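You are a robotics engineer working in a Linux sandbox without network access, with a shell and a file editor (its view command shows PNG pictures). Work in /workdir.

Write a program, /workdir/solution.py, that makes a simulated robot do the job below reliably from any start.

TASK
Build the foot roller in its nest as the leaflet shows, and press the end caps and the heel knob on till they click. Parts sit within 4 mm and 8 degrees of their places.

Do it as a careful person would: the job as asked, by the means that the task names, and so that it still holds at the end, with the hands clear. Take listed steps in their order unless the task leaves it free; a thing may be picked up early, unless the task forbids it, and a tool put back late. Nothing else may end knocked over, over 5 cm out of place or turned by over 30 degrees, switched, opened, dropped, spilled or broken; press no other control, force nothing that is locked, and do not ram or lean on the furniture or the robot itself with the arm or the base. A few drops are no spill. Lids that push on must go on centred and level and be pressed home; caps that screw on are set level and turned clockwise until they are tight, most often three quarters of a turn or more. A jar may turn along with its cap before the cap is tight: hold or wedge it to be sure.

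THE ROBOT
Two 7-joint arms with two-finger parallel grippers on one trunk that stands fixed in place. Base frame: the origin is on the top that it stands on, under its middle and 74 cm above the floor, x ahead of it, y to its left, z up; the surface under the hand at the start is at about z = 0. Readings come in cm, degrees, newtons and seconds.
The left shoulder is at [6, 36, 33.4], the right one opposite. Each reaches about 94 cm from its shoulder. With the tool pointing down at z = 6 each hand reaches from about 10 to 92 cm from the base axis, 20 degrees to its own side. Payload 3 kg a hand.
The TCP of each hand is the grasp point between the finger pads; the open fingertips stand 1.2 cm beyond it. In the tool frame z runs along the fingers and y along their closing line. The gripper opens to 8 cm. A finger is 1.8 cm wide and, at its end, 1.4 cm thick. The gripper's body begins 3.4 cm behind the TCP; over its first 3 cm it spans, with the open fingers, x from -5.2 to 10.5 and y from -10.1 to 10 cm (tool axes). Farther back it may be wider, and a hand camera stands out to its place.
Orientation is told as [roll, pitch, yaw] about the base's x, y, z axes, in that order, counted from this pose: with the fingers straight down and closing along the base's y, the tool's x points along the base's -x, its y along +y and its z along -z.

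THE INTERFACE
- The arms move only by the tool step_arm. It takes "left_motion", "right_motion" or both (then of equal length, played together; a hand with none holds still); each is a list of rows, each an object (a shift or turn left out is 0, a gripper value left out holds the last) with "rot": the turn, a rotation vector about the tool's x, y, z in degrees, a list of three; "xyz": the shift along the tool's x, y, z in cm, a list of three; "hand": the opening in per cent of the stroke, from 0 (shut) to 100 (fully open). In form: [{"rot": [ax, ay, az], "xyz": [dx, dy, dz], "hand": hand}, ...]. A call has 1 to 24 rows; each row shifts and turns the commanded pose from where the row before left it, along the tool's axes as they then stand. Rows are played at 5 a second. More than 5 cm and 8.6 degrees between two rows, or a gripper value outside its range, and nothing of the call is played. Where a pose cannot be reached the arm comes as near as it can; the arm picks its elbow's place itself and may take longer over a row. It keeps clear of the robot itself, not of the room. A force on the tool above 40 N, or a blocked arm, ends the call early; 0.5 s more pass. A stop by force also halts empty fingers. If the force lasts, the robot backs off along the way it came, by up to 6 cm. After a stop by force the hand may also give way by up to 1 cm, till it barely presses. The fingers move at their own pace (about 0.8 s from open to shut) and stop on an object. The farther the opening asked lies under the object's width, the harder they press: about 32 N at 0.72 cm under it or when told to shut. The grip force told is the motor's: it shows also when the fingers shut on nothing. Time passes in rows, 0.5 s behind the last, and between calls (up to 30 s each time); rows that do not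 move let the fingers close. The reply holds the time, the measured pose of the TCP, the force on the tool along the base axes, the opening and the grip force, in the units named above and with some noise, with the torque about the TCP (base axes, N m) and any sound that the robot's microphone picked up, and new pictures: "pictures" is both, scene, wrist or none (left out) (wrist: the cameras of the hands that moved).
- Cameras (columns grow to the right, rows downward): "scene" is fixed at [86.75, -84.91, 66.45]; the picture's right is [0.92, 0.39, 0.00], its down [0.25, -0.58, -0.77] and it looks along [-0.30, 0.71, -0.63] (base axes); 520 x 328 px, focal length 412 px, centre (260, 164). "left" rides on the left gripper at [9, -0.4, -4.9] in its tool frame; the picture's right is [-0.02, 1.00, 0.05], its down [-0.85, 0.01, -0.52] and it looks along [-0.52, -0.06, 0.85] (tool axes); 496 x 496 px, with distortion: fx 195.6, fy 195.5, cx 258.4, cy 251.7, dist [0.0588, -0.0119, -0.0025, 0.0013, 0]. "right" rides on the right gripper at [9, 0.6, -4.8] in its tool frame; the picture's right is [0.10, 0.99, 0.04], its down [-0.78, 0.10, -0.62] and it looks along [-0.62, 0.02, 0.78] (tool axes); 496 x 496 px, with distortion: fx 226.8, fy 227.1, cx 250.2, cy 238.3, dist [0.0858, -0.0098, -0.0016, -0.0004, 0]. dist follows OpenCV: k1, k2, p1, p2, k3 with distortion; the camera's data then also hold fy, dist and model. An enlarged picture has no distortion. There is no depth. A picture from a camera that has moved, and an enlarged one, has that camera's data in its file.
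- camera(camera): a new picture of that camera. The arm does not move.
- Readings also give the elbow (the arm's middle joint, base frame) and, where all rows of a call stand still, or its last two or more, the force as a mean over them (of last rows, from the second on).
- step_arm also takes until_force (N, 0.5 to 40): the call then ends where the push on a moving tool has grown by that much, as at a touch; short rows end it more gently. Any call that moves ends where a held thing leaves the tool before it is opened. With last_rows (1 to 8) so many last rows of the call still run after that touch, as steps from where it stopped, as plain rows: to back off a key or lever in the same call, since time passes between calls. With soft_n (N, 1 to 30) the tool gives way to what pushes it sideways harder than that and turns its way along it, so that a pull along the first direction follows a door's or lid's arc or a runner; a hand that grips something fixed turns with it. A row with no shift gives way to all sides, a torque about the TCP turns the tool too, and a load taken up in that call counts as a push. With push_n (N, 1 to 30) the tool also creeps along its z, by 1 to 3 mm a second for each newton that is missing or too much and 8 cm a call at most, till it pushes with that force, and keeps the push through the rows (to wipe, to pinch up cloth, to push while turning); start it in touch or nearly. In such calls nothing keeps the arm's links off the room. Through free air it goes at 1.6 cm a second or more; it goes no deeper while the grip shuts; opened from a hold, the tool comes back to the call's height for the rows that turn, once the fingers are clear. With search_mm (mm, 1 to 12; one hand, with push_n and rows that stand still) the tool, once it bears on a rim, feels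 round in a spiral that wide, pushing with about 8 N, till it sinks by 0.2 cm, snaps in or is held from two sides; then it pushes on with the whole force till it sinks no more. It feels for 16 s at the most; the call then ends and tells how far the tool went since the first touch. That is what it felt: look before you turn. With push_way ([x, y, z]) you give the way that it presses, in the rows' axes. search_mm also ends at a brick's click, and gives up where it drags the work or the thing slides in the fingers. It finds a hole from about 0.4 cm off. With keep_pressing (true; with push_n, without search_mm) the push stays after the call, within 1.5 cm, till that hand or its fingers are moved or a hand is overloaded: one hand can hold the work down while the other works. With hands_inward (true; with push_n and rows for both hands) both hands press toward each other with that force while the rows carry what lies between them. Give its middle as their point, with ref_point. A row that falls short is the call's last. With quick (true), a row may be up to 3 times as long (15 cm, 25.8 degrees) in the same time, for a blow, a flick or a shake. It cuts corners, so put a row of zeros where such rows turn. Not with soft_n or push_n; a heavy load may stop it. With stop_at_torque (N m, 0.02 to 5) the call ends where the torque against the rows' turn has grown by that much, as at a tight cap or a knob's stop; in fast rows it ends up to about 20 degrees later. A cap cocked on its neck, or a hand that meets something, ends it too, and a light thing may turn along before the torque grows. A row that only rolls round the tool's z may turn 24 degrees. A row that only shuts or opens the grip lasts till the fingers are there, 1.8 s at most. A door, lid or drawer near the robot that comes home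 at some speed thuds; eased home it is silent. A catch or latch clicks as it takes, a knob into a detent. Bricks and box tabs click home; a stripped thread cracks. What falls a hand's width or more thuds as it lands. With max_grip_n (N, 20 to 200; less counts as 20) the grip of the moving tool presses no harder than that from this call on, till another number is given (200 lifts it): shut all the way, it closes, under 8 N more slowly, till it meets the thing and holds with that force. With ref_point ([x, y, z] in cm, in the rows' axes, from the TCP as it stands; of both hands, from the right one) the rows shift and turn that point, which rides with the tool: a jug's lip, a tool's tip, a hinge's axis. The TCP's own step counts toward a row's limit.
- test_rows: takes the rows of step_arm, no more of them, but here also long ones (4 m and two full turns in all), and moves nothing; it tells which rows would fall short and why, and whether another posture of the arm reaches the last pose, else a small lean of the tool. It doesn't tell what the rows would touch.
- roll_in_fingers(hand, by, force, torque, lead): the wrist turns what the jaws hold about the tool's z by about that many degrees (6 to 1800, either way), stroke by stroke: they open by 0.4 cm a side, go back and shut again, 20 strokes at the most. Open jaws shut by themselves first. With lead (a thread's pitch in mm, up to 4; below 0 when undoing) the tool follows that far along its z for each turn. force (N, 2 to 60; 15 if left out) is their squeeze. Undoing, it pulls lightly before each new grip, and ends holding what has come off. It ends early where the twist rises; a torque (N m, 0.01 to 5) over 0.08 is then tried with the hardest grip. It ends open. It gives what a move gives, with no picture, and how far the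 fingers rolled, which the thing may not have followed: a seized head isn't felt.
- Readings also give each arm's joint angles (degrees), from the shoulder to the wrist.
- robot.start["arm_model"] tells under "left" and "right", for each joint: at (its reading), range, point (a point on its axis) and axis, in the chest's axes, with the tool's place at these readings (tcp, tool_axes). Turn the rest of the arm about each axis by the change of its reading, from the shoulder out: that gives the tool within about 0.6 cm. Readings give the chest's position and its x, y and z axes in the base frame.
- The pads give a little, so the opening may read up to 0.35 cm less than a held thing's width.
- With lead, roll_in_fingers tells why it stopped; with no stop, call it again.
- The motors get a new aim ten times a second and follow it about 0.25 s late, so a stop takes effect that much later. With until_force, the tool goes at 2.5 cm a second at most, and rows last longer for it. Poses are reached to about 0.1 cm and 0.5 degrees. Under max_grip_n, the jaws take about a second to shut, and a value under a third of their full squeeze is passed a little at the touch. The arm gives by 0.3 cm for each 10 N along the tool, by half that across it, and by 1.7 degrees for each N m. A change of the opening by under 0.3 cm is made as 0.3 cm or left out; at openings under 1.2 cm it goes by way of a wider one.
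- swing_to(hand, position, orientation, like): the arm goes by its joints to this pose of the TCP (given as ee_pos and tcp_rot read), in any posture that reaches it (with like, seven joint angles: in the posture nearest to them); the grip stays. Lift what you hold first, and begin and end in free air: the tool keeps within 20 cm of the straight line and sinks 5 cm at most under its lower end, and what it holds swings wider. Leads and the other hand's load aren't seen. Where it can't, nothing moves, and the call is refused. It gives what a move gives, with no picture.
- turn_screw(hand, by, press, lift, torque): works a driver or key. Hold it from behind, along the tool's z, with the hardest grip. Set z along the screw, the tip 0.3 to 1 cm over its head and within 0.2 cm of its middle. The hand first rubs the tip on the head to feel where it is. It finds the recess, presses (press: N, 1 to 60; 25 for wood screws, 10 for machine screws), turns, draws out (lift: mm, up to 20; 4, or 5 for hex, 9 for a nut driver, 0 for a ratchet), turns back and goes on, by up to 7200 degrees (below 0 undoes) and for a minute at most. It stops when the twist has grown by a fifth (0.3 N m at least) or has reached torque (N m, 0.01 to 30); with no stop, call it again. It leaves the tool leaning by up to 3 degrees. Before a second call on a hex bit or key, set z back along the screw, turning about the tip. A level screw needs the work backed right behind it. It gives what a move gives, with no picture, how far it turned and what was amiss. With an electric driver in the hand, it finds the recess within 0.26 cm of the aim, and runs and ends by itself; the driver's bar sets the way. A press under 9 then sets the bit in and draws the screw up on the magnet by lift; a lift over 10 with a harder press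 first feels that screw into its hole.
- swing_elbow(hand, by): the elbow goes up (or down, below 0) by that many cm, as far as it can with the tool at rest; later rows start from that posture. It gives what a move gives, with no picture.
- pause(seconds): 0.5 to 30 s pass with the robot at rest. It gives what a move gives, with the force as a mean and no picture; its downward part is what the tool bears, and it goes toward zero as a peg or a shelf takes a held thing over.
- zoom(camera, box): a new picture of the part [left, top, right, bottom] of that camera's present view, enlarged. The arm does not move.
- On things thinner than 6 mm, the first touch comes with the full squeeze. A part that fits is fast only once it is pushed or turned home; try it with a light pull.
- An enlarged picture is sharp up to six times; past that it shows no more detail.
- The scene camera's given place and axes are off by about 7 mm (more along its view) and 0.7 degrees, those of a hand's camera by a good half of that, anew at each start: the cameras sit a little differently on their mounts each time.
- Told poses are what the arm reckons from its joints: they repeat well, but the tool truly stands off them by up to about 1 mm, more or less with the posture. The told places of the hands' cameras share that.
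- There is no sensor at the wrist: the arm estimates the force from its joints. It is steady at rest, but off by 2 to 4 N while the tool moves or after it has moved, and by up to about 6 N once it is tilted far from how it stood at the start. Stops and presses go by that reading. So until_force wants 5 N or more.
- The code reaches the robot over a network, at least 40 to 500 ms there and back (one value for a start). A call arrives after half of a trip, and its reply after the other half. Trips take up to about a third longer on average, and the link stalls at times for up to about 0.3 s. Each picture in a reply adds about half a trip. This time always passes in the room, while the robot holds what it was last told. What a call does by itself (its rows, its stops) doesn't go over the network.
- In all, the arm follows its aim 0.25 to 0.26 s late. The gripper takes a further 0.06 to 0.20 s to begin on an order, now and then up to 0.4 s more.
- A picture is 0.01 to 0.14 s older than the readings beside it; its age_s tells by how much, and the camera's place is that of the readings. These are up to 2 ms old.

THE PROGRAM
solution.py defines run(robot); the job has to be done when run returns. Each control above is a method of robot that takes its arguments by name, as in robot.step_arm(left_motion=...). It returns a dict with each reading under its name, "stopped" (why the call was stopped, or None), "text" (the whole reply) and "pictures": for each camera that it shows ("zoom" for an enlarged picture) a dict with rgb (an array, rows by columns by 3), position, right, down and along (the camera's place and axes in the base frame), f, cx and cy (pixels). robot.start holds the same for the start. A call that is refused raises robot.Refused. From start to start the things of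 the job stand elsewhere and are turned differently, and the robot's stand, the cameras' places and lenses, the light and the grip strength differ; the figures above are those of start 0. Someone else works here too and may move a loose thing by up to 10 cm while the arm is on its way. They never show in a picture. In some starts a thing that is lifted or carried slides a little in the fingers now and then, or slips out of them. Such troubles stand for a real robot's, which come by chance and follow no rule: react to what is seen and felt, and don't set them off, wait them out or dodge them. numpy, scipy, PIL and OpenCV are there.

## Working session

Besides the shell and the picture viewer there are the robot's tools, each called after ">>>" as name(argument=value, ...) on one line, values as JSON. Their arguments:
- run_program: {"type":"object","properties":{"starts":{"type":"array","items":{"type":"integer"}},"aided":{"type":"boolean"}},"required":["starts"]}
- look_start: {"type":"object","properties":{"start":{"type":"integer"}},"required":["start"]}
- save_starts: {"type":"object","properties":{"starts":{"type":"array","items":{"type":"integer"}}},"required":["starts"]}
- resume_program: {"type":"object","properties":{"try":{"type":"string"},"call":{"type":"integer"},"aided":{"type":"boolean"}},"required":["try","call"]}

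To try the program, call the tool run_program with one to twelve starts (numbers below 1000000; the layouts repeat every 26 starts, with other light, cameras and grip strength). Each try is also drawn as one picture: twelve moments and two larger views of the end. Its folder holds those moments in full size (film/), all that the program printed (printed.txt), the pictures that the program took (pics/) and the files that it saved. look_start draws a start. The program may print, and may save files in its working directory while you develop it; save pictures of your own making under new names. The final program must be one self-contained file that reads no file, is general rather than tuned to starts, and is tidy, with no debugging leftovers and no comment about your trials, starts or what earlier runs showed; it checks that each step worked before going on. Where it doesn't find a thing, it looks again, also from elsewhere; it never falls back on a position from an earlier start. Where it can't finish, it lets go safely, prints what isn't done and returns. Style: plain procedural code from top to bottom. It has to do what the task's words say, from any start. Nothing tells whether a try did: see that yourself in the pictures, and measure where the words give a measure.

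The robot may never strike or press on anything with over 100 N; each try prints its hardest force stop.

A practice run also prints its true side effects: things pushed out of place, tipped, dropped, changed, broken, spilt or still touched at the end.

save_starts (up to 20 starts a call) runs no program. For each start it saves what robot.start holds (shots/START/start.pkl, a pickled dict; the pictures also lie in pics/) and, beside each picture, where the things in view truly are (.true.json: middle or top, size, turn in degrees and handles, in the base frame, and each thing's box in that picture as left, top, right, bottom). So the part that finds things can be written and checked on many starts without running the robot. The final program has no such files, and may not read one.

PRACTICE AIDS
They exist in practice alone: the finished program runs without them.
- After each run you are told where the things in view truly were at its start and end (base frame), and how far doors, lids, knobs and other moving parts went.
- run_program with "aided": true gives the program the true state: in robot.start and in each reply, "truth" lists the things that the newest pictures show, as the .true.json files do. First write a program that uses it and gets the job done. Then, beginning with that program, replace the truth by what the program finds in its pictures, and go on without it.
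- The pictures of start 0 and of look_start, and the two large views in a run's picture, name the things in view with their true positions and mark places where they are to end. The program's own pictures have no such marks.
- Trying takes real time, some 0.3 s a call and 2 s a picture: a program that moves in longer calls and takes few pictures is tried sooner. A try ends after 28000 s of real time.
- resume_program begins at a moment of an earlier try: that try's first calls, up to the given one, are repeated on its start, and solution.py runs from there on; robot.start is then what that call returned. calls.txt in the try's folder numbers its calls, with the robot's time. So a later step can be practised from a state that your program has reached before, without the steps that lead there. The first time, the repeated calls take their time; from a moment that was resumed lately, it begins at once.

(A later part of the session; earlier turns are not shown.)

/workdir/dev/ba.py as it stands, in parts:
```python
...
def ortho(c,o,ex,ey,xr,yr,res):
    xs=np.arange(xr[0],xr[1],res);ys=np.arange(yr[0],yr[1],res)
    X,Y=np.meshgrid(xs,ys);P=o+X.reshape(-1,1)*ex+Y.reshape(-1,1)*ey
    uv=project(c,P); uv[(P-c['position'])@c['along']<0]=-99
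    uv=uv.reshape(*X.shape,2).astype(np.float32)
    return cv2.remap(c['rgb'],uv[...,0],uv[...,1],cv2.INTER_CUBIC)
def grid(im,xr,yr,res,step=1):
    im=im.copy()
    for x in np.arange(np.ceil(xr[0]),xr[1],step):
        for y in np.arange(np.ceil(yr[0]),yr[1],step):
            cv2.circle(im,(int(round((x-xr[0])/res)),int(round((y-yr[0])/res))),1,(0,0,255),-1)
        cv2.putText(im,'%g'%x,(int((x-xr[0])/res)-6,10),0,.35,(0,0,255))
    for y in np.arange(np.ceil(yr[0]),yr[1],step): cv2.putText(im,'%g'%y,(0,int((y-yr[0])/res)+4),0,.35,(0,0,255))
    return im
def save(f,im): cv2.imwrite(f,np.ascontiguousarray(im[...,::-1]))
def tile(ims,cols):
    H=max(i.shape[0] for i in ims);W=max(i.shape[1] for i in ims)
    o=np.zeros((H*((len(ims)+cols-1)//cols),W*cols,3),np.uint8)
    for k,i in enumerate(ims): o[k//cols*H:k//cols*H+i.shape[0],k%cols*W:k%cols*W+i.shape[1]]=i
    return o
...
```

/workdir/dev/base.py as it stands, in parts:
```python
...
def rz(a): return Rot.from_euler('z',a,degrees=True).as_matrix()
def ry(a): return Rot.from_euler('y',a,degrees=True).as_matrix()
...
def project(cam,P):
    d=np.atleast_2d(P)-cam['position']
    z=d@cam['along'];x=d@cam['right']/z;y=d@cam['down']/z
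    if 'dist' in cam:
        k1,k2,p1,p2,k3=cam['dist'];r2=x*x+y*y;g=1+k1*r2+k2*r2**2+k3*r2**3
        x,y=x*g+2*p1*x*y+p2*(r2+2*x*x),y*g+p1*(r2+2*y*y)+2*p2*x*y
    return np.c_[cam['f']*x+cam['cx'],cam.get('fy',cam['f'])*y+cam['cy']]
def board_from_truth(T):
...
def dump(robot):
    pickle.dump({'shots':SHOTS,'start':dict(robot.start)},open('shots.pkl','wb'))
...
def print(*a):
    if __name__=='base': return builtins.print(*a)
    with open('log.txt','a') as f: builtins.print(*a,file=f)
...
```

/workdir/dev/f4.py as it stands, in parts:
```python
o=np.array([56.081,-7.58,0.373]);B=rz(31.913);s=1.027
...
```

View /workdir/v/all.png

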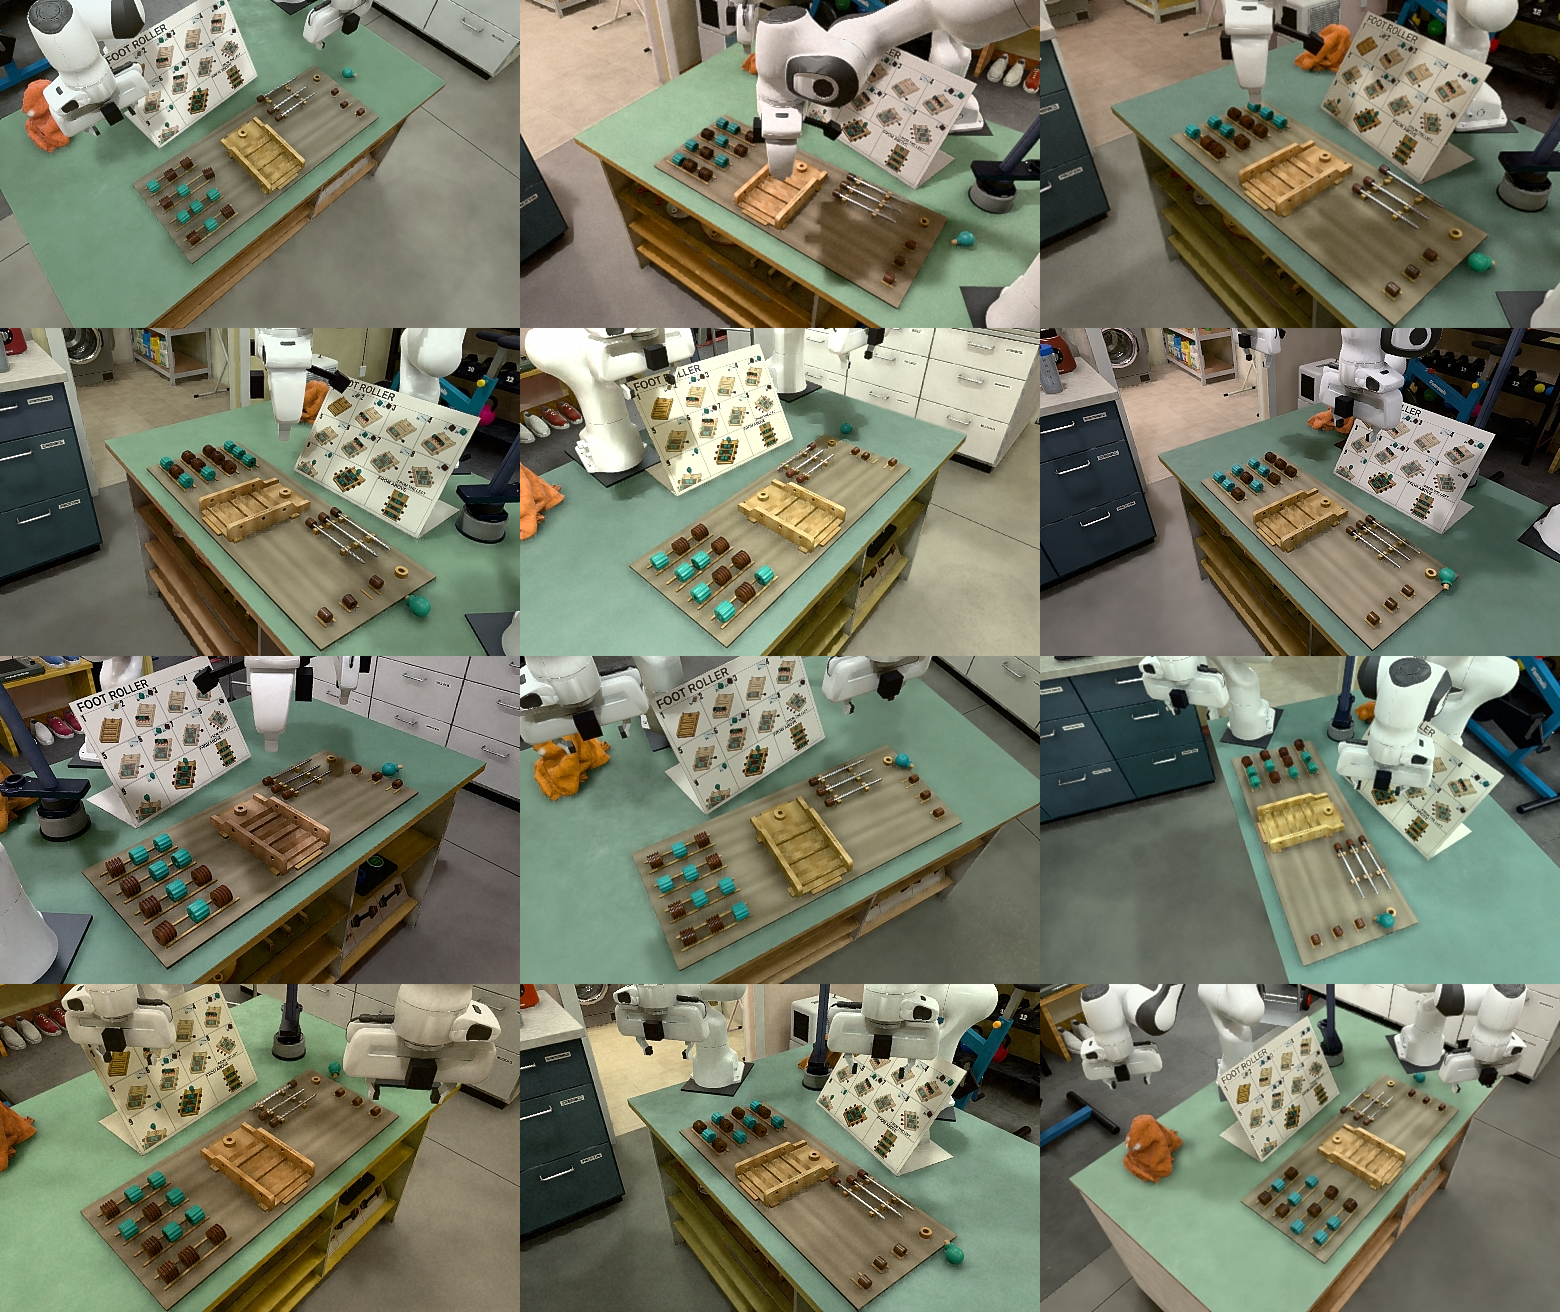

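View /workdir/v/a.png

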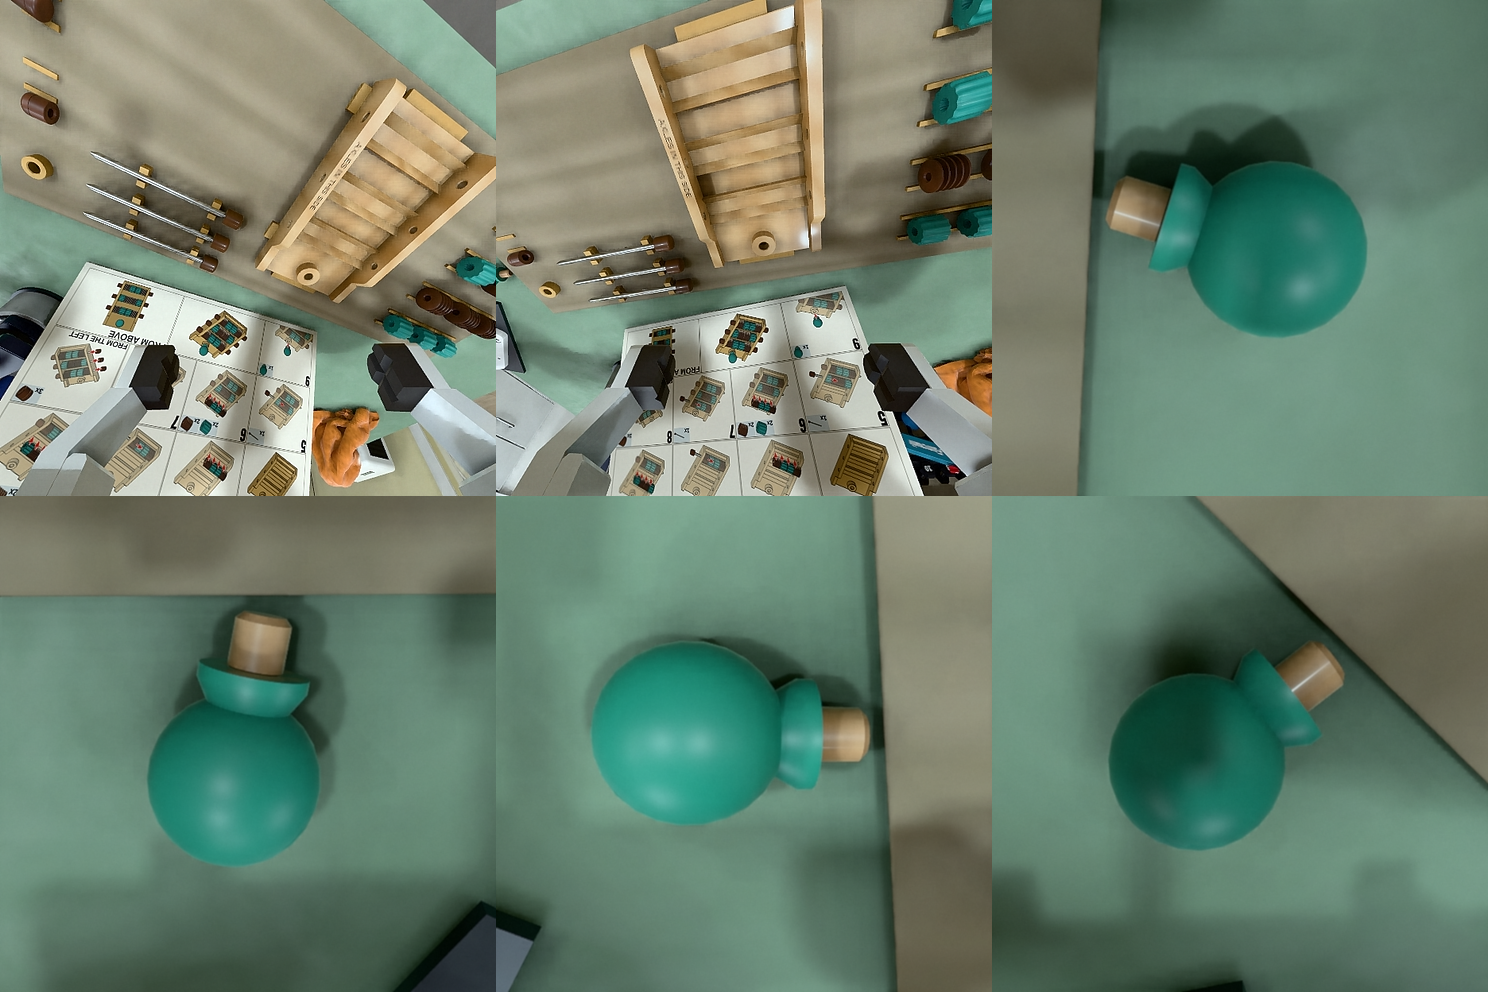

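```bash
cd /workdir && cat > dev/c1.py <<'EOF'
import sys; sys.path.insert(0,'dev')
from ba import *
import glob
def top(c,o,B,xs,ys,z):
    X,Y=np.meshgrid(xs,ys,indexing='ij');P=o+np.c_[X.ravel(),Y.ravel(),0*X.ravel()+z]@B.T
    uv=project(c,P); d=P-c['position'];uv[d@c['along']<.45*np.linalg.norm(d,axis=1)]=-99
    uv=uv.reshape(*X.shape,2).astype(np.float32)
    return cv2.remap(c['rgb'],uv[...,0],uv[...,1],cv2.INTER_NEAREST)
def coarse(pics):
    best=(-9,)
    g=np.arange(-75,75.1,1.)
    for yaw in range(-90,90,2):
        B=rz(yaw);o=np.array([55,-5,0.]);acc=0
        for c in pics:
            a=np.log(top(c,o,B,g,g,0)+6.);b=np.log(top(c,o,B,g,g,2)+6.)
            seen=a.sum(2)>5.4
            acc=acc+np.dstack([np.clip(a[...,1]-a[...,0],-.05,.25),np.clip(b[...,0]-b[...,2],.2,1.),np.ones_like(seen)])*seen[...,None]
        I=cv2.integral(acc)
        def box(x0,x1,y0,y1):
            s=lambda a,b:I[45+a:107+a,45+b:107+b]
            return s(x1,y1)+s(x0,y0)-s(x0,y1)-s(x1,y0)
        mean=lambda v,k:v[...,k]/(v[...,2]+20)
        board=box(-20,11,-37,39);frame=box(-14,9,-7,7)
        sc=2*(mean(box(-23,14,-40,42)-board,0)-mean(board-box(-17,8,-34,36),0))+mean(frame,1)-mean(box(-18,12,-13,13)-frame,1)
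        i,j=np.unravel_index(sc.argmax(),sc.shape)
        if sc[i,j]>best[0]: best=(sc[i,j],o+B@[i-30.5,j-30.5,0],yaw)
    return best
if __name__=='__main__':
    out={}
    for n in sorted(int(f.split('/')[1]) for f in glob.glob('shots/*/start.pkl')):
        st=pickle.load(open(f'shots/{n}/start.pkl','rb'));import json
        T=json.load(open(glob.glob(f'shots/{n}/pics/*scene.true.json')[0]))
        T=T if isinstance(T,list) else [v for v in T.values() if isinstance(v,list)][0]
        t=time.time();sc,o,yaw=coarse(list(st['pictures'].values()))
        try:
            ot,B,s=board_from_truth(T);ot=ot+B@[4.3,-1.2,0]
        except Exception as e: ot,B,s=o,rz(yaw),0
        sc2,o2,yaw2=coarse([st['pictures']['scene']])
        print(n,round(sc,2),o.round(1),yaw,(B.T@(o-ot)).round(1),round(yaw-np.degrees(np.arctan2(B[1,0],B[0,0])),1),'| scene',round(sc2,2),(B.T@(o2-ot)).round(1),yaw2,round(s,2),st['left_ee_pos'],st['right_ee_pos'],round(time.time()-t,1))
        out[n]=(o,yaw)
    pickle.dump(out,open('dev/coarse.pkl','wb'))
EOF
python3 dev/c1.py
```

```text
0 0.62 [ 62.  -18.3   0. ] 2 [-0.7 -2.2 -0.8] 0.0 | scene 0.69 [-0.7 -2.2 -0.8] 2 0.98 [66.83, -1.24, 28.31] [42.29, -49.73, 25.35] 2.3
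1 0.62 [ 61.1 -23.3   0. ] 2 [-0.9 -0.2 -0.2] 1.0 | scene 0.77 [-0.5 -0.4 -0.2] 0 0.98 [55.66, 3.11, 27.94] [42.33, -53.5, 25.77] 2.3
2 0.52 [55.4  1.5  0. ] 54 [-0.4 -0.3 -0.6] -1.0 | scene 0.61 [23.1 17.3 -0.6] -34 0.97 [54.37, 14.61, 26.04] [63.31, -26.66, 29.78] 2.0
3 0.44 [53.6 -4.2  0. ] 42 [-0.3 -0.4 -0.3] 1.0 | scene 0.63 [23.4 20.  -0.3] -48 1.01 [58.4, 8.46, 33.24] [54.54, -34.35, 34.8] 2.2
4 0.55 [56.4 -8.2  0. ] 32 [-0.6 -1.1 -0.3] 0.0 | scene 0.57 [-1.6 -1.1 -0.3] 32 1.04 [50.21, 12.79, 33.73] [48.79, -38.13, 27.23] 2.3
5 0.54 [ 61.1 -19.9   0. ] 6 [-1.2 -0.5  0. ] 2.0 | scene 0.6 [-1.7 -0.7  0. ] 4 0.97 [55.61, 6.83, 30.74] [39.03, -38.56, 33.29] 2.2
6 0.58 [ 59.  -18.6   0. ] -2 [-0.3 -0.3 -0.3] -0.0 | scene 0.59 [-0.3 -1.3 -0.3] -2 1.03 [52.29, -5.39, 33.42] [43.17, -54.89, 35.6] 2.1
7 0.67 [49.8 -1.   0. ] -42 [-0.7  1.9  0.2] 2.0 | scene 0.68 [-1.7  1.9  0.2] -42 1.01 [62.08, 20.45, 25.04] [47.81, -19.14, 34.5] 1.9
8 0.59 [ 62.6 -21.    0. ] 4 [-1.3  0.4 -0.1] 0.0 | scene 0.78 [-2.3 -0.6 -0.1] 4 1.0 [55.67, -5.98, 33.81] [43.51, -54.61, 32.77] 2.0
9 0.66 [48.4 -8.6  0. ] -58 [-0.3 -1.7 -0.2] -1.0 | scene 0.74 [-0.1 -2.7 -0.2] -56 1.03 [54.09, 14.37, 27.32] [43.82, -34.83, 32.96] 2.1
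10 0.72 [53.3 -3.1  0. ] 52 [-1.2 -0.4  0.1] 1.0 | scene 0.76 [-1.2 -0.4  0.1] 52 1.03 [66.71, 20.47, 34.55] [50.55, -30.24, 27.24] 2.2
11 0.55 [54.7 -1.5  0. ] -40 [-0.4  1.6  0. ] 0.0 | scene 0.59 [-0.4  2.6  0. ] -40 0.98 [56.97, 19.16, 33.02] [52.95, -27.47, 30.87] 2.2
12 0.49 [53.2 -1.9  0. ] 38 [-1.6  0.7 -0.6] 0.0 | scene 0.57 [-1.6  1.7 -0.6] 38 1.03 [60.7, 21.43, 32.25] [32.71, -68.43, 27.01] 2.3
26 0.63 [ 62.5 -15.5   0. ] 0 [-0.1  0.5 -0.8] -2.0 | scene 0.75 [-0.7  0.8 -0.8] 2 0.98 [65.83, 0.85, 31.61] [42.11, -45.57, 25.67] 2.2
27 0.49 [ 61.1 -23.3   0. ] 2 [-0.9 -0.2 -0.2] 1.0 | scene 0.6 [-0.9 -1.2 -0.2] 2 0.98 [57.15, -2.4, 25.99] [49.1, -46.48, 27.12] 2.1
28 0.69 [54.6  2.1  0. ] 54 [-0.4  0.7 -0.6] -1.0 | scene 0.79 [ 0.6  1.7 -0.6] 54 0.97 [64.11, 25.98, 25.06] [63.22, -23.59, 35.6] 2.4
31 0.63 [ 61.1 -19.9   0. ] 6 [-1.2 -0.5  0. ] 2.0 | scene 0.71 [-1.2 -0.5  0. ] 6 0.97 [65.97, 0.77, 31.29] [24.53, -73.68, 26.91] 2.5
52 0.72 [ 61.9 -16.3   0. ] 2 [-0.7 -0.2 -0.8] 0.0 | scene 0.81 [-0.7 -1.2 -0.8] 2 0.98 [67.29, 1.88, 25.07] [42.41, -40.18, 25.18] 2.6
53 0.7 [ 62.1 -23.3   0. ] 2 [ 0.1 -0.2 -0.2] 1.0 | scene 0.62 [ 1.1 -1.2 -0.2] 2 0.98 [55.31, -2.22, 27.96] [32.44, -40.33, 33.5] 2.2
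57 0.79 [ 61.6 -21.1   0. ] 4 [-0.7 -1.7  0. ] 0.0 | scene 0.85 [-0.2 -1.5  0. ] 6 0.97 [63.99, -3.17, 27.05] [42.71, -44.02, 34.54] 2.1
```

```bash
cd /workdir && sed -i 's/sc=2\*(mean(box(-23,14,-40,42)-board,0)-mean(board-box(-17,8,-34,36),0))+mean(frame,1)-mean(box(-18,12,-13,13)-frame,1)/sc=10*np.maximum(mean(box(-23,14,-40,42)-board,0)-mean(board-box(-17,8,-34,36),0),0)*(mean(frame,1)-np.maximum(mean(box(-14,9,-14,-8),1),mean(box(-7,9,8,16),1)))/' dev/c1.py && python3 dev/c1.py | cut -c1-100; python3 -c "
import sys; sys.path.insert(0,'dev')
from ba import *
K=pickle.load(open('dev/knob4.pkl','rb'))
save('v/a.png',cv2.resize(K[-1]['rgb'],None,fx=3,fy=3,interpolation=cv2.INTER_CUBIC))
D=pickle.load(open('runs/006_start4/shots.pkl','rb'))
print([(c['tag'],c['box']) for c in D['shots']])
"
```

```text
0 0.57 [ 61.9 -17.3   0. ] 2 [-0.7 -1.2 -0.8] 0.0 | scene 0.77 [-0.7 -2.2 -0.8] 2 0.98 [66.83, -1.24
1 0.55 [ 61.2 -24.3   0. ] 2 [-0.9 -1.2 -0.2] 1.0 | scene 0.85 [-0.5 -0.4 -0.2] 0 0.98 [55.66, 3.11,
2 0.24 [55.2  1.5  0. ] 56 [-0.6 -0.1 -0.6] 1.0 | scene 0.33 [23.9 16.3 -0.6] -36 0.97 [54.37, 14.61
3 0.27 [54.3 -5.   0. ] 42 [-0.2 -1.4 -0.3] 1.0 | scene 0.36 [-1.2 -1.4 -0.3] 40 1.01 [58.4, 8.46, 3
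4 0.44 [56.4 -8.2  0. ] 32 [-0.6 -1.1 -0.3] 0.0 | scene 0.49 [-1.7 -2.1 -0.3] 30 1.04 [50.21, 12.79,
5 0.41 [ 61. -19.   0.] 6 [-1.2  0.5  0. ] 2.0 | scene 0.57 [-1.7  0.3  0. ] 4 0.97 [55.61, 6.83, 30
6 0.53 [ 59.  -18.6   0. ] -2 [-0.3 -0.3 -0.3] -0.0 | scene 0.6 [-0.3 -1.3 -0.3] -2 1.03 [52.29, -5.
7 0.57 [47.9 -1.6  0. ] -44 [-1.8  0.2  0.2] 0.0 | scene 0.64 [ 34.2 -16.8   0.2] -44 1.01 [62.08, 2
8 0.51 [ 62.7 -22.    0. ] 4 [-1.3 -0.6 -0.1] 0.0 | scene 0.98 [-2.3 -0.6 -0.1] 4 1.0 [55.67, -5.98,
9 0.62 [48.4 -8.6  0. ] -58 [-0.3 -1.7 -0.2] -1.0 | scene 0.83 [-0.1 -2.7 -0.2] -56 1.03 [54.09, 14.
10 0.73 [53.3 -3.1  0. ] 52 [-1.2 -0.4  0.1] 1.0 | scene 0.84 [-1.2 -1.4  0.1] 52 1.03 [66.71, 20.47
11 0.4 [54.7 -1.5  0. ] -40 [-0.4  1.6  0. ] 0.0 | scene 0.56 [-0.3  2.7  0. ] -42 0.98 [56.97, 19.1
12 0.42 [53.2 -1.9  0. ] 38 [-1.6  0.7 -0.6] 0.0 | scene 0.51 [-1.6  0.7 -0.6] 38 1.03 [60.7, 21.43,
26 0.55 [ 62.5 -16.5   0. ] 0 [-0.1 -0.5 -0.8] -2.0 | scene 0.81 [-0.7 -0.2 -0.8] 2 0.98 [65.83, 0.8
27 0.35 [ 61.1 -23.3   0. ] 2 [-0.9 -0.2 -0.2] 1.0 | scene 0.56 [-0.9 -1.2 -0.2] 2 0.98 [57.15, -2.4
28 0.65 [53.8  2.7  0. ] 54 [-0.4  1.7 -0.6] -1.0 | scene 0.96 [ 0.6  1.7 -0.6] 54 0.97 [64.11, 25.9
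31 0.63 [ 61.6 -20.1   0. ] 4 [-0.7 -0.7  0. ] 0.0 | scene 0.76 [-1.2 -0.5  0. ] 6 0.97 [65.97, 0.77
52 0.72 [ 61.9 -17.3   0. ] 2 [-0.7 -1.2 -0.8] 0.0 | scene 1.02 [-0.7 -1.2 -0.8] 2 0.98 [67.29, 1.88
53 0.72 [ 62.1 -23.3   0. ] 2 [ 0.1 -0.2 -0.2] 1.0 | scene 0.57 [ 1.1 -1.2 -0.2] 2 0.98 [55.31, -2.2
57 0.85 [ 61.6 -20.1   0. ] 4 [-0.7 -0.7  0. ] 0.0 | scene 0.97 [-0.2 -1.5  0. ] 6 0.97 [63.99, -3.1
[('full', None), ('leaflet', array([296.53036373,  40.95360555, 446.16095162, 191.99210104])), ('leaflet2', array([321.35007183, 116.95114799, 408.87303075, 191.99210104])), ('caps', array([293.79310068, 212.88938333, 477.30231862, 318.04447329])), ('axles', array([289.04624915, 177.34224508, 411.64958034, 242.00852825])), ('frame', array([194.65403576, 153.98489982, 331.22302436, 209.01885694])), ('rollers', array([150.47591325, 118.68437177, 271.94627373, 163.40864104]))]
```

View /workdir/v/a.png

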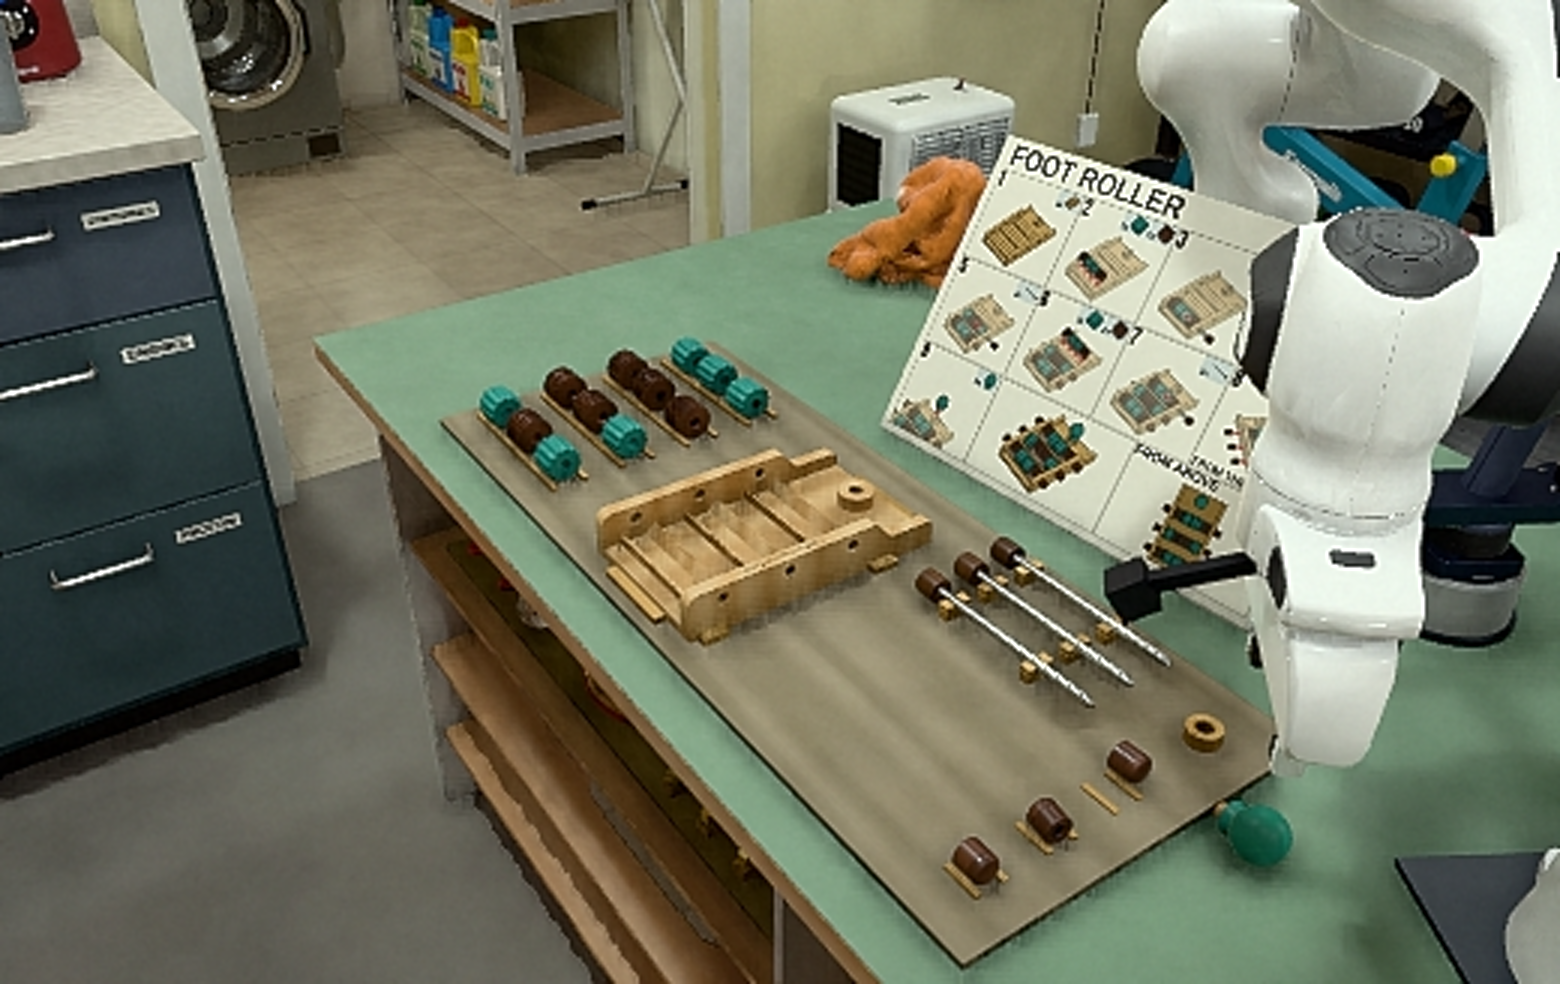

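```bash
cd /workdir && cat > t.py <<'EOF'
import sys; sys.path.insert(0,'dev')
from c1 import *
ims=[];full=[]
for n in (0,1,2,3,4,6,7,8,9,10,11,12):
    D=pickle.load(open(f'runs/006_start{n}/shots.pkl','rb'));c=D['shots'][0]
    o,B,s=board_from_truth(D['start']['truth']);o=o+B@[3.9,-1.4,0]
    im=ortho(c,o-[0,0,.5],B[:,1],B[:,0],(-62,62),(-66,18),.25)
    im=grid(im,(-62,62),(-66,18),.25,10) if 0 else im
    for y in range(-60,61,10):
        for x in range(-60,11,10): cv2.circle(im,(int((y+62)*4),int((x+66)*4)),3 if x==y==0 else 1,(255,0,0),-1)
    for p in ([6,36,0],[6,-36,0],[0,0,0]):
        l=B.T@(p-o);cv2.circle(im,(int((l[1]+62)*4),int((l[0]+66)*4)),6,(255,0,255),2)
    cv2.putText(im,str(n),(5,20),0,.7,(255,255,0),2)
    ims.append(im);full.append(c['rgb'])
save('v/a.png',tile(ims,3));save('v/b.png',tile(full,3))
EOF
python3 t.py
```

```text
(no output)
```

View /workdir/v/a.png

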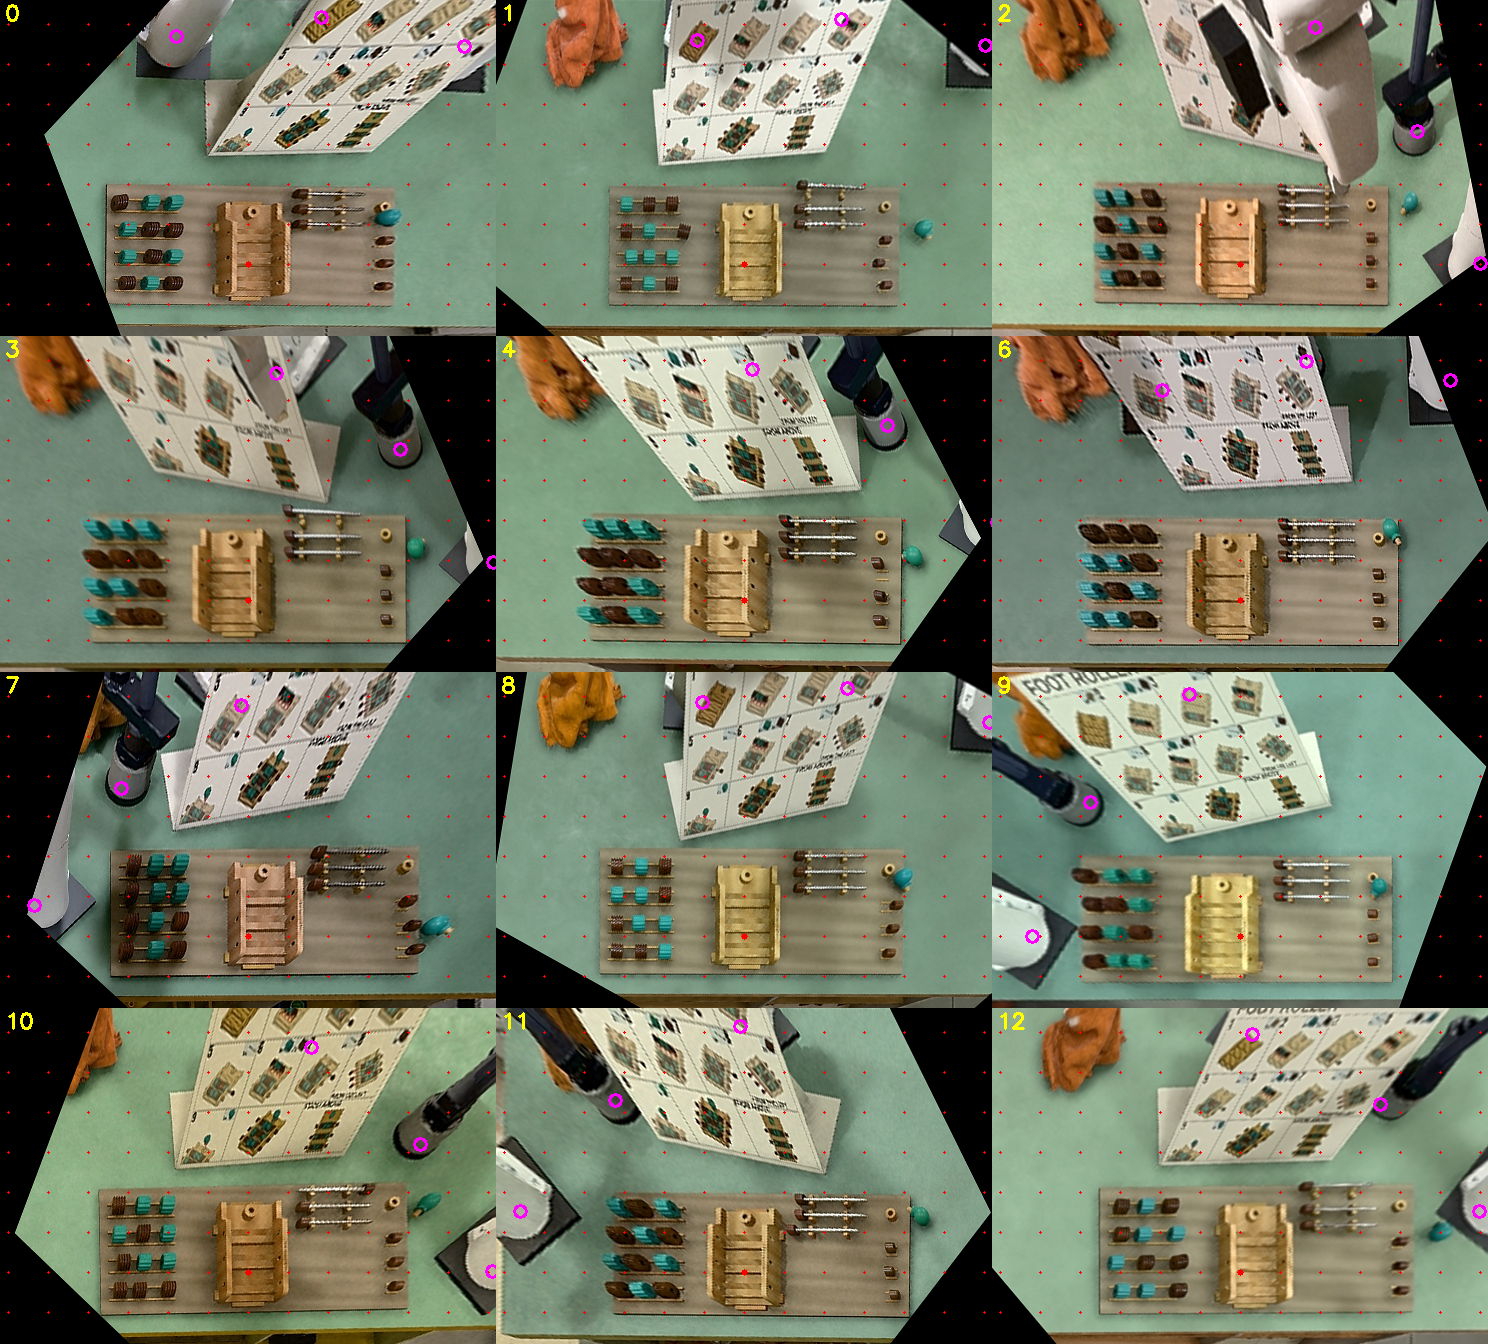

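View /workdir/v/b.png

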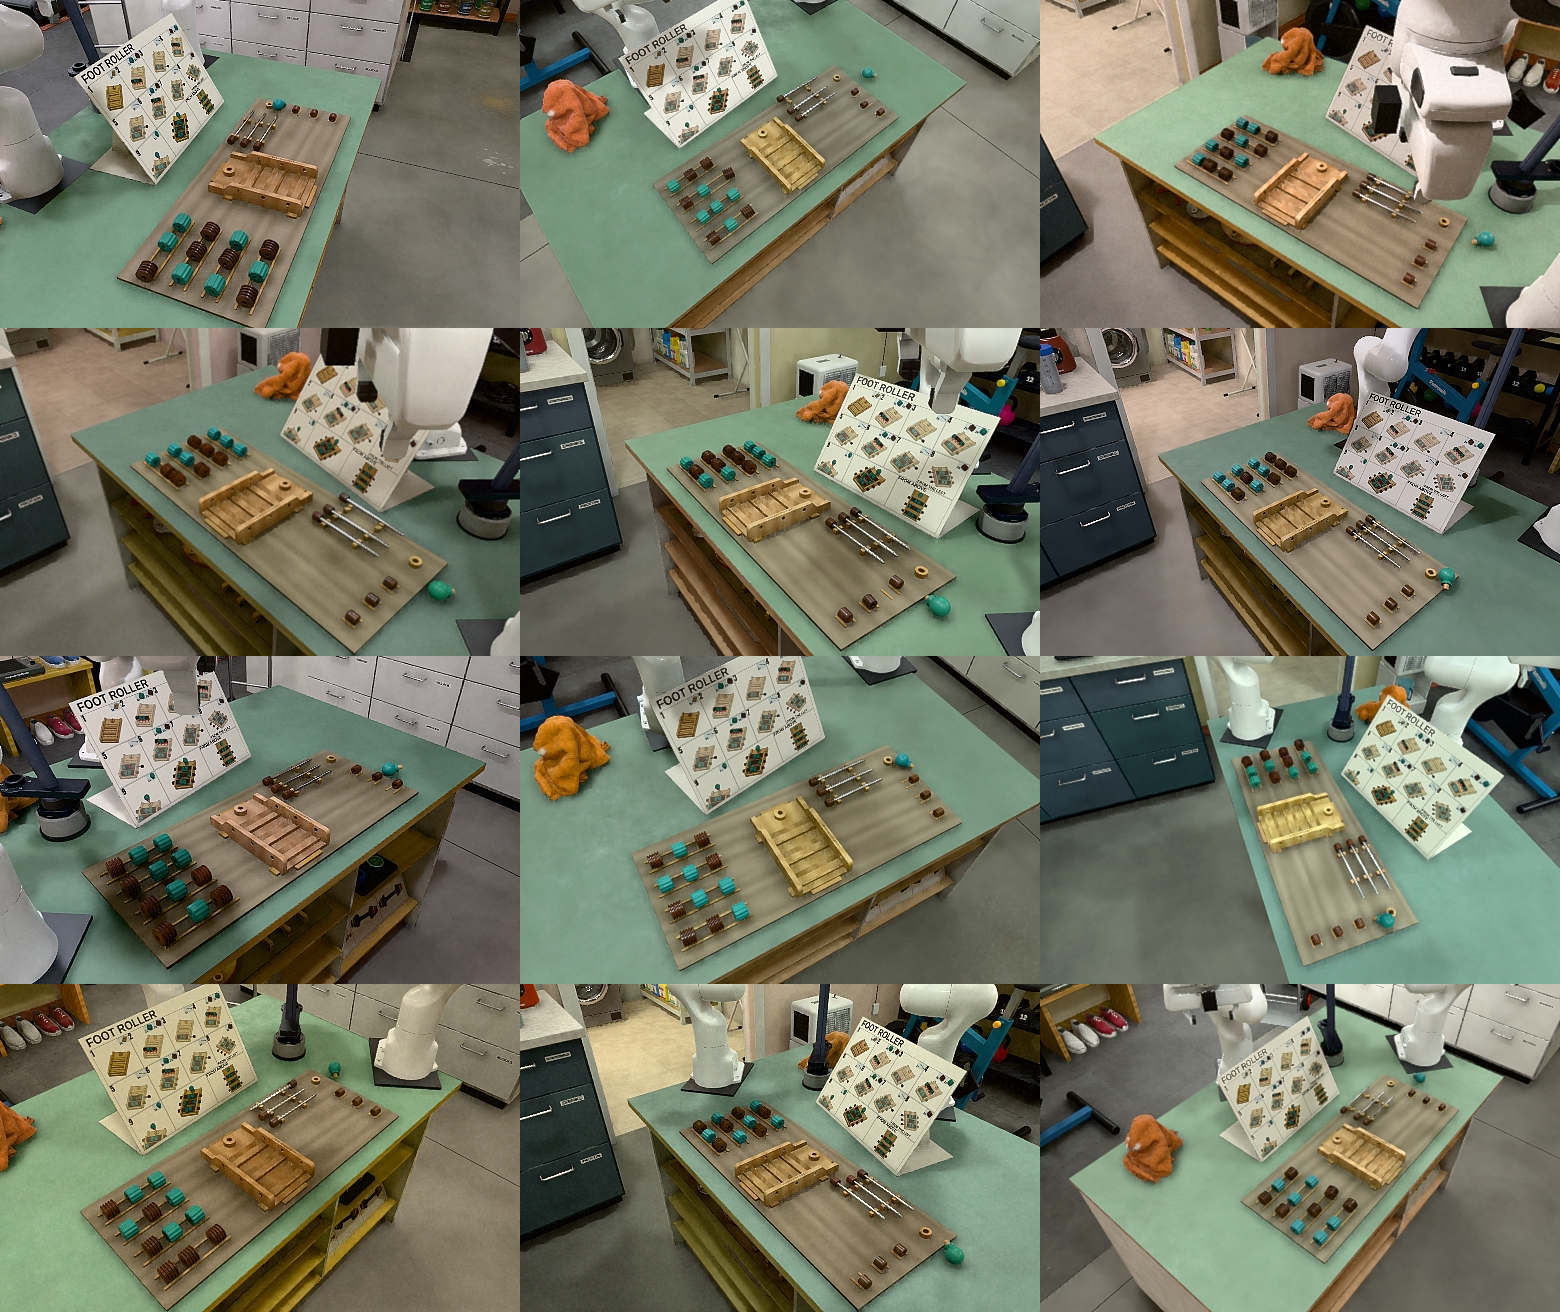

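```bash
cd /workdir && cat > t.py <<'EOF'
import sys; sys.path.insert(0,'dev')
from c1 import *
for n,off,C in ((6,(1040,328),[(1372,392),(1496,434),(1331,479),(1445,531)]),(11,(520,984),[(863,1016),(966,1069),(817,1106),(901,1172)]),(9,(1040,656),[(1390,696),(1503,775),(1342,774),(1428,858)]),(0,(0,0),[(72,75),(167,14),(156,182),(224,104)])):
    D=pickle.load(open(f'runs/006_start{n}/shots.pkl','rb'));c=D['shots'][0]
    o,B,s=board_from_truth(D['start']['truth']);o=o+B@[3.9,-1.4,0]
    def f(x):
        R=B@rz(x[2])@ry(-x[3]);P=o+B@[x[0],x[1],-.4]+np.array([[0,-.5,1],[0,.5,1],[0,-.5,0],[0,.5,0]])*[0,x[4],x[5]]@R.T
        return (project(c,P)-np.array(C)+off).ravel()
    r=least_squares(f,[-28,0,0,25,42,30]);print(n,r.x.round(1),r.fun.round(1))
c=D['start']
print({k:v for k,v in c.items() if k not in('pictures','truth','text')})
EOF
python3 t.py; grep -h -i -A6 "test_rows" runs/00[23]*/calls.txt | head; grep -il "fall short\|test" runs/*/printed.txt runs/*/log.txt
```

```text
6 [-28.    8.1   8.3  38.5  40.7  30.7] [-0.6  2.3  0.4 -1.9  0.7 -1.6 -0.5  1.3]
11 [-29.3   0.5  -8.8  28.8  39.6  30. ] [-0.5  1.6  0.3 -1.3  0.6 -1.1 -0.4  0.9]
9 [-28.5   2.2  12.4  31.2  41.4  29.6] [-0.2  0.2  0.2 -0.1  0.2 -0.1 -0.2  0. ]
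0 [-27.3   9.7  -0.1  32.   38.6  29.9] [-0.  -0.3  0.1  0.3  0.1  0.2 -0.1 -0.2]
{'stopped': None, 't': 0.0, 'left_ee_pos': [66.83, -1.24, 28.31], 'left_tcp_rot': [0.0, 0.0, 0.0], 'left_wrist_force': [0.0, 0.0, 0.1], 'left_ft_torque': [0.0, 0.01, 0.01], 'left_grip_width': 8.01, 'left_finger_force': 0.1, 'left_joint angles': [27.1, 32.4, 5.8, 79.7, -3.4, 68.1, 33.3], 'left_elbow': [26.79, 24.4, 55.7], 'right_ee_pos': [42.29, -49.73, 25.35], 'right_tcp_rot': [0.0, 0.0, 0.0], 'right_wrist_force': [0.0, 0.2, 0.1], 'right_ft_torque': [-0.03, 0.0, 0.0], 'right_grip_width': 8.01, 'right_finger_force': 0.0, 'right_joint angles': [-22.4, -21.5, 1.8, 153.9, 0.9, 47.6, -21.4], 'right_elbow': [2.5, -34.3, 65.81], 'chest position': [0.0, 0.0, 33.41], 'chest axes': [[1.0, 0.0001, 0.0], [-0.0001, 1.0, 0.0], [0.0, 0.0, 1.0]], 'arm_model': {'left': {'at': [27.09, 32.36, 5.81, 79.73, -3.35, 68.06, 33.25], 'range': [[-164.0, 164.0], [-99.0, 99.0], [-164.0, 164.0], [6.0, 174.0], [-164.0, 164.0], [-33.0, 179.0], [-209.0, 119.0]], 'point': [[6.0, 36.0, 0.0], [6.0, 36.0, 0.0], [21.06, 28.3, 26.7], [26.85, 24.4, 22.3], [59.48, 3.58, 15.61], [59.48, 3.58, 15.61], [66.84, -1.24, 4.92]], 'axis': [[0.0, 0.0, -1.0], [0.4553, 0.8903, 0.0], [-0.4765, 0.2437, -0.8447], [0.5291, 0.8468, -0.0542], [-0.7758, 0.5087, 0.3733], [0.5483, 0.8363, 0.0001], [-0.0004, 0.0002, 1.0]], 'slides': [False, False, False, False, False, False, False], 'tcp': [66.84, -1.25, -5.08], 'tool_axes': [[-1.0, 0.0, -0.0004], [0.0, 1.0, -0.0002], [0.0004, -0.0002, -1.0]]}, 'right': {'at': [-22.44, -21.55, 1.76, 153.92, 0.89, 47.59, -21.41], 'range': [[-164.0, 164.0], [-99.0, 99.0], [-164.0, 164.0], [6.0, 174.0], [-164.0, 164.0], [-33.0, 179.0], [-209.0, 119.0]], 'point': [[6.0, -36.0, 0.0], [6.0, -36.0, 0.0], [-4.73, -31.57, 29.4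], [2.46, -34.26, 32.42], [34.09, -46.52, 12.63], [34.09, -46.52, 12.63], [42.29, -49.73, 1.94]], 'axis': [[0.0, 0.0, 1.0], [0.3818, 0.9243, 0.0], [-0.3394, 0.1402, 0.9301], [0.3552, 0.9347, -0.0113], [0.6878, -0.2695, -0.674], [0.3649, 0.931, 0.0002], [0.0006, 0.0, -1.0]], 'slides': [False, False, False, False, False, False, False], 'tcp': [42.3, -49.73, -8.06], 'tool_axes': [[-1.0, -0.0001, -0.0006], [-0.0001, 1.0, 0.0], [0.0006, 0.0, -1.0]]}}}
```

```bash
cd /workdir
python3 -c "
import sys; sys.path.insert(0,'dev')
from ba import *
K=pickle.load(open('dev/cal4.pkl','rb'))
print([(i,c['tag'],c['cam'][0],c.get('w')) for i,c in enumerate(K) if c['tag']])
F=[c for c in K if c['tag'].startswith('fing')]
save('v/a.png',tile([c['rgb'] for c in F][:6],3))
"
```

```text
Traceback (most recent call last):
  File "<string>", line 5, in <module>
    print([(i,c['tag'],c['cam'][0],c.get('w')) for i,c in enumerate(K) if c['tag']])
                                                                          ~^^^^^^^
TypeError: list indices must be integers or slices, not str
```

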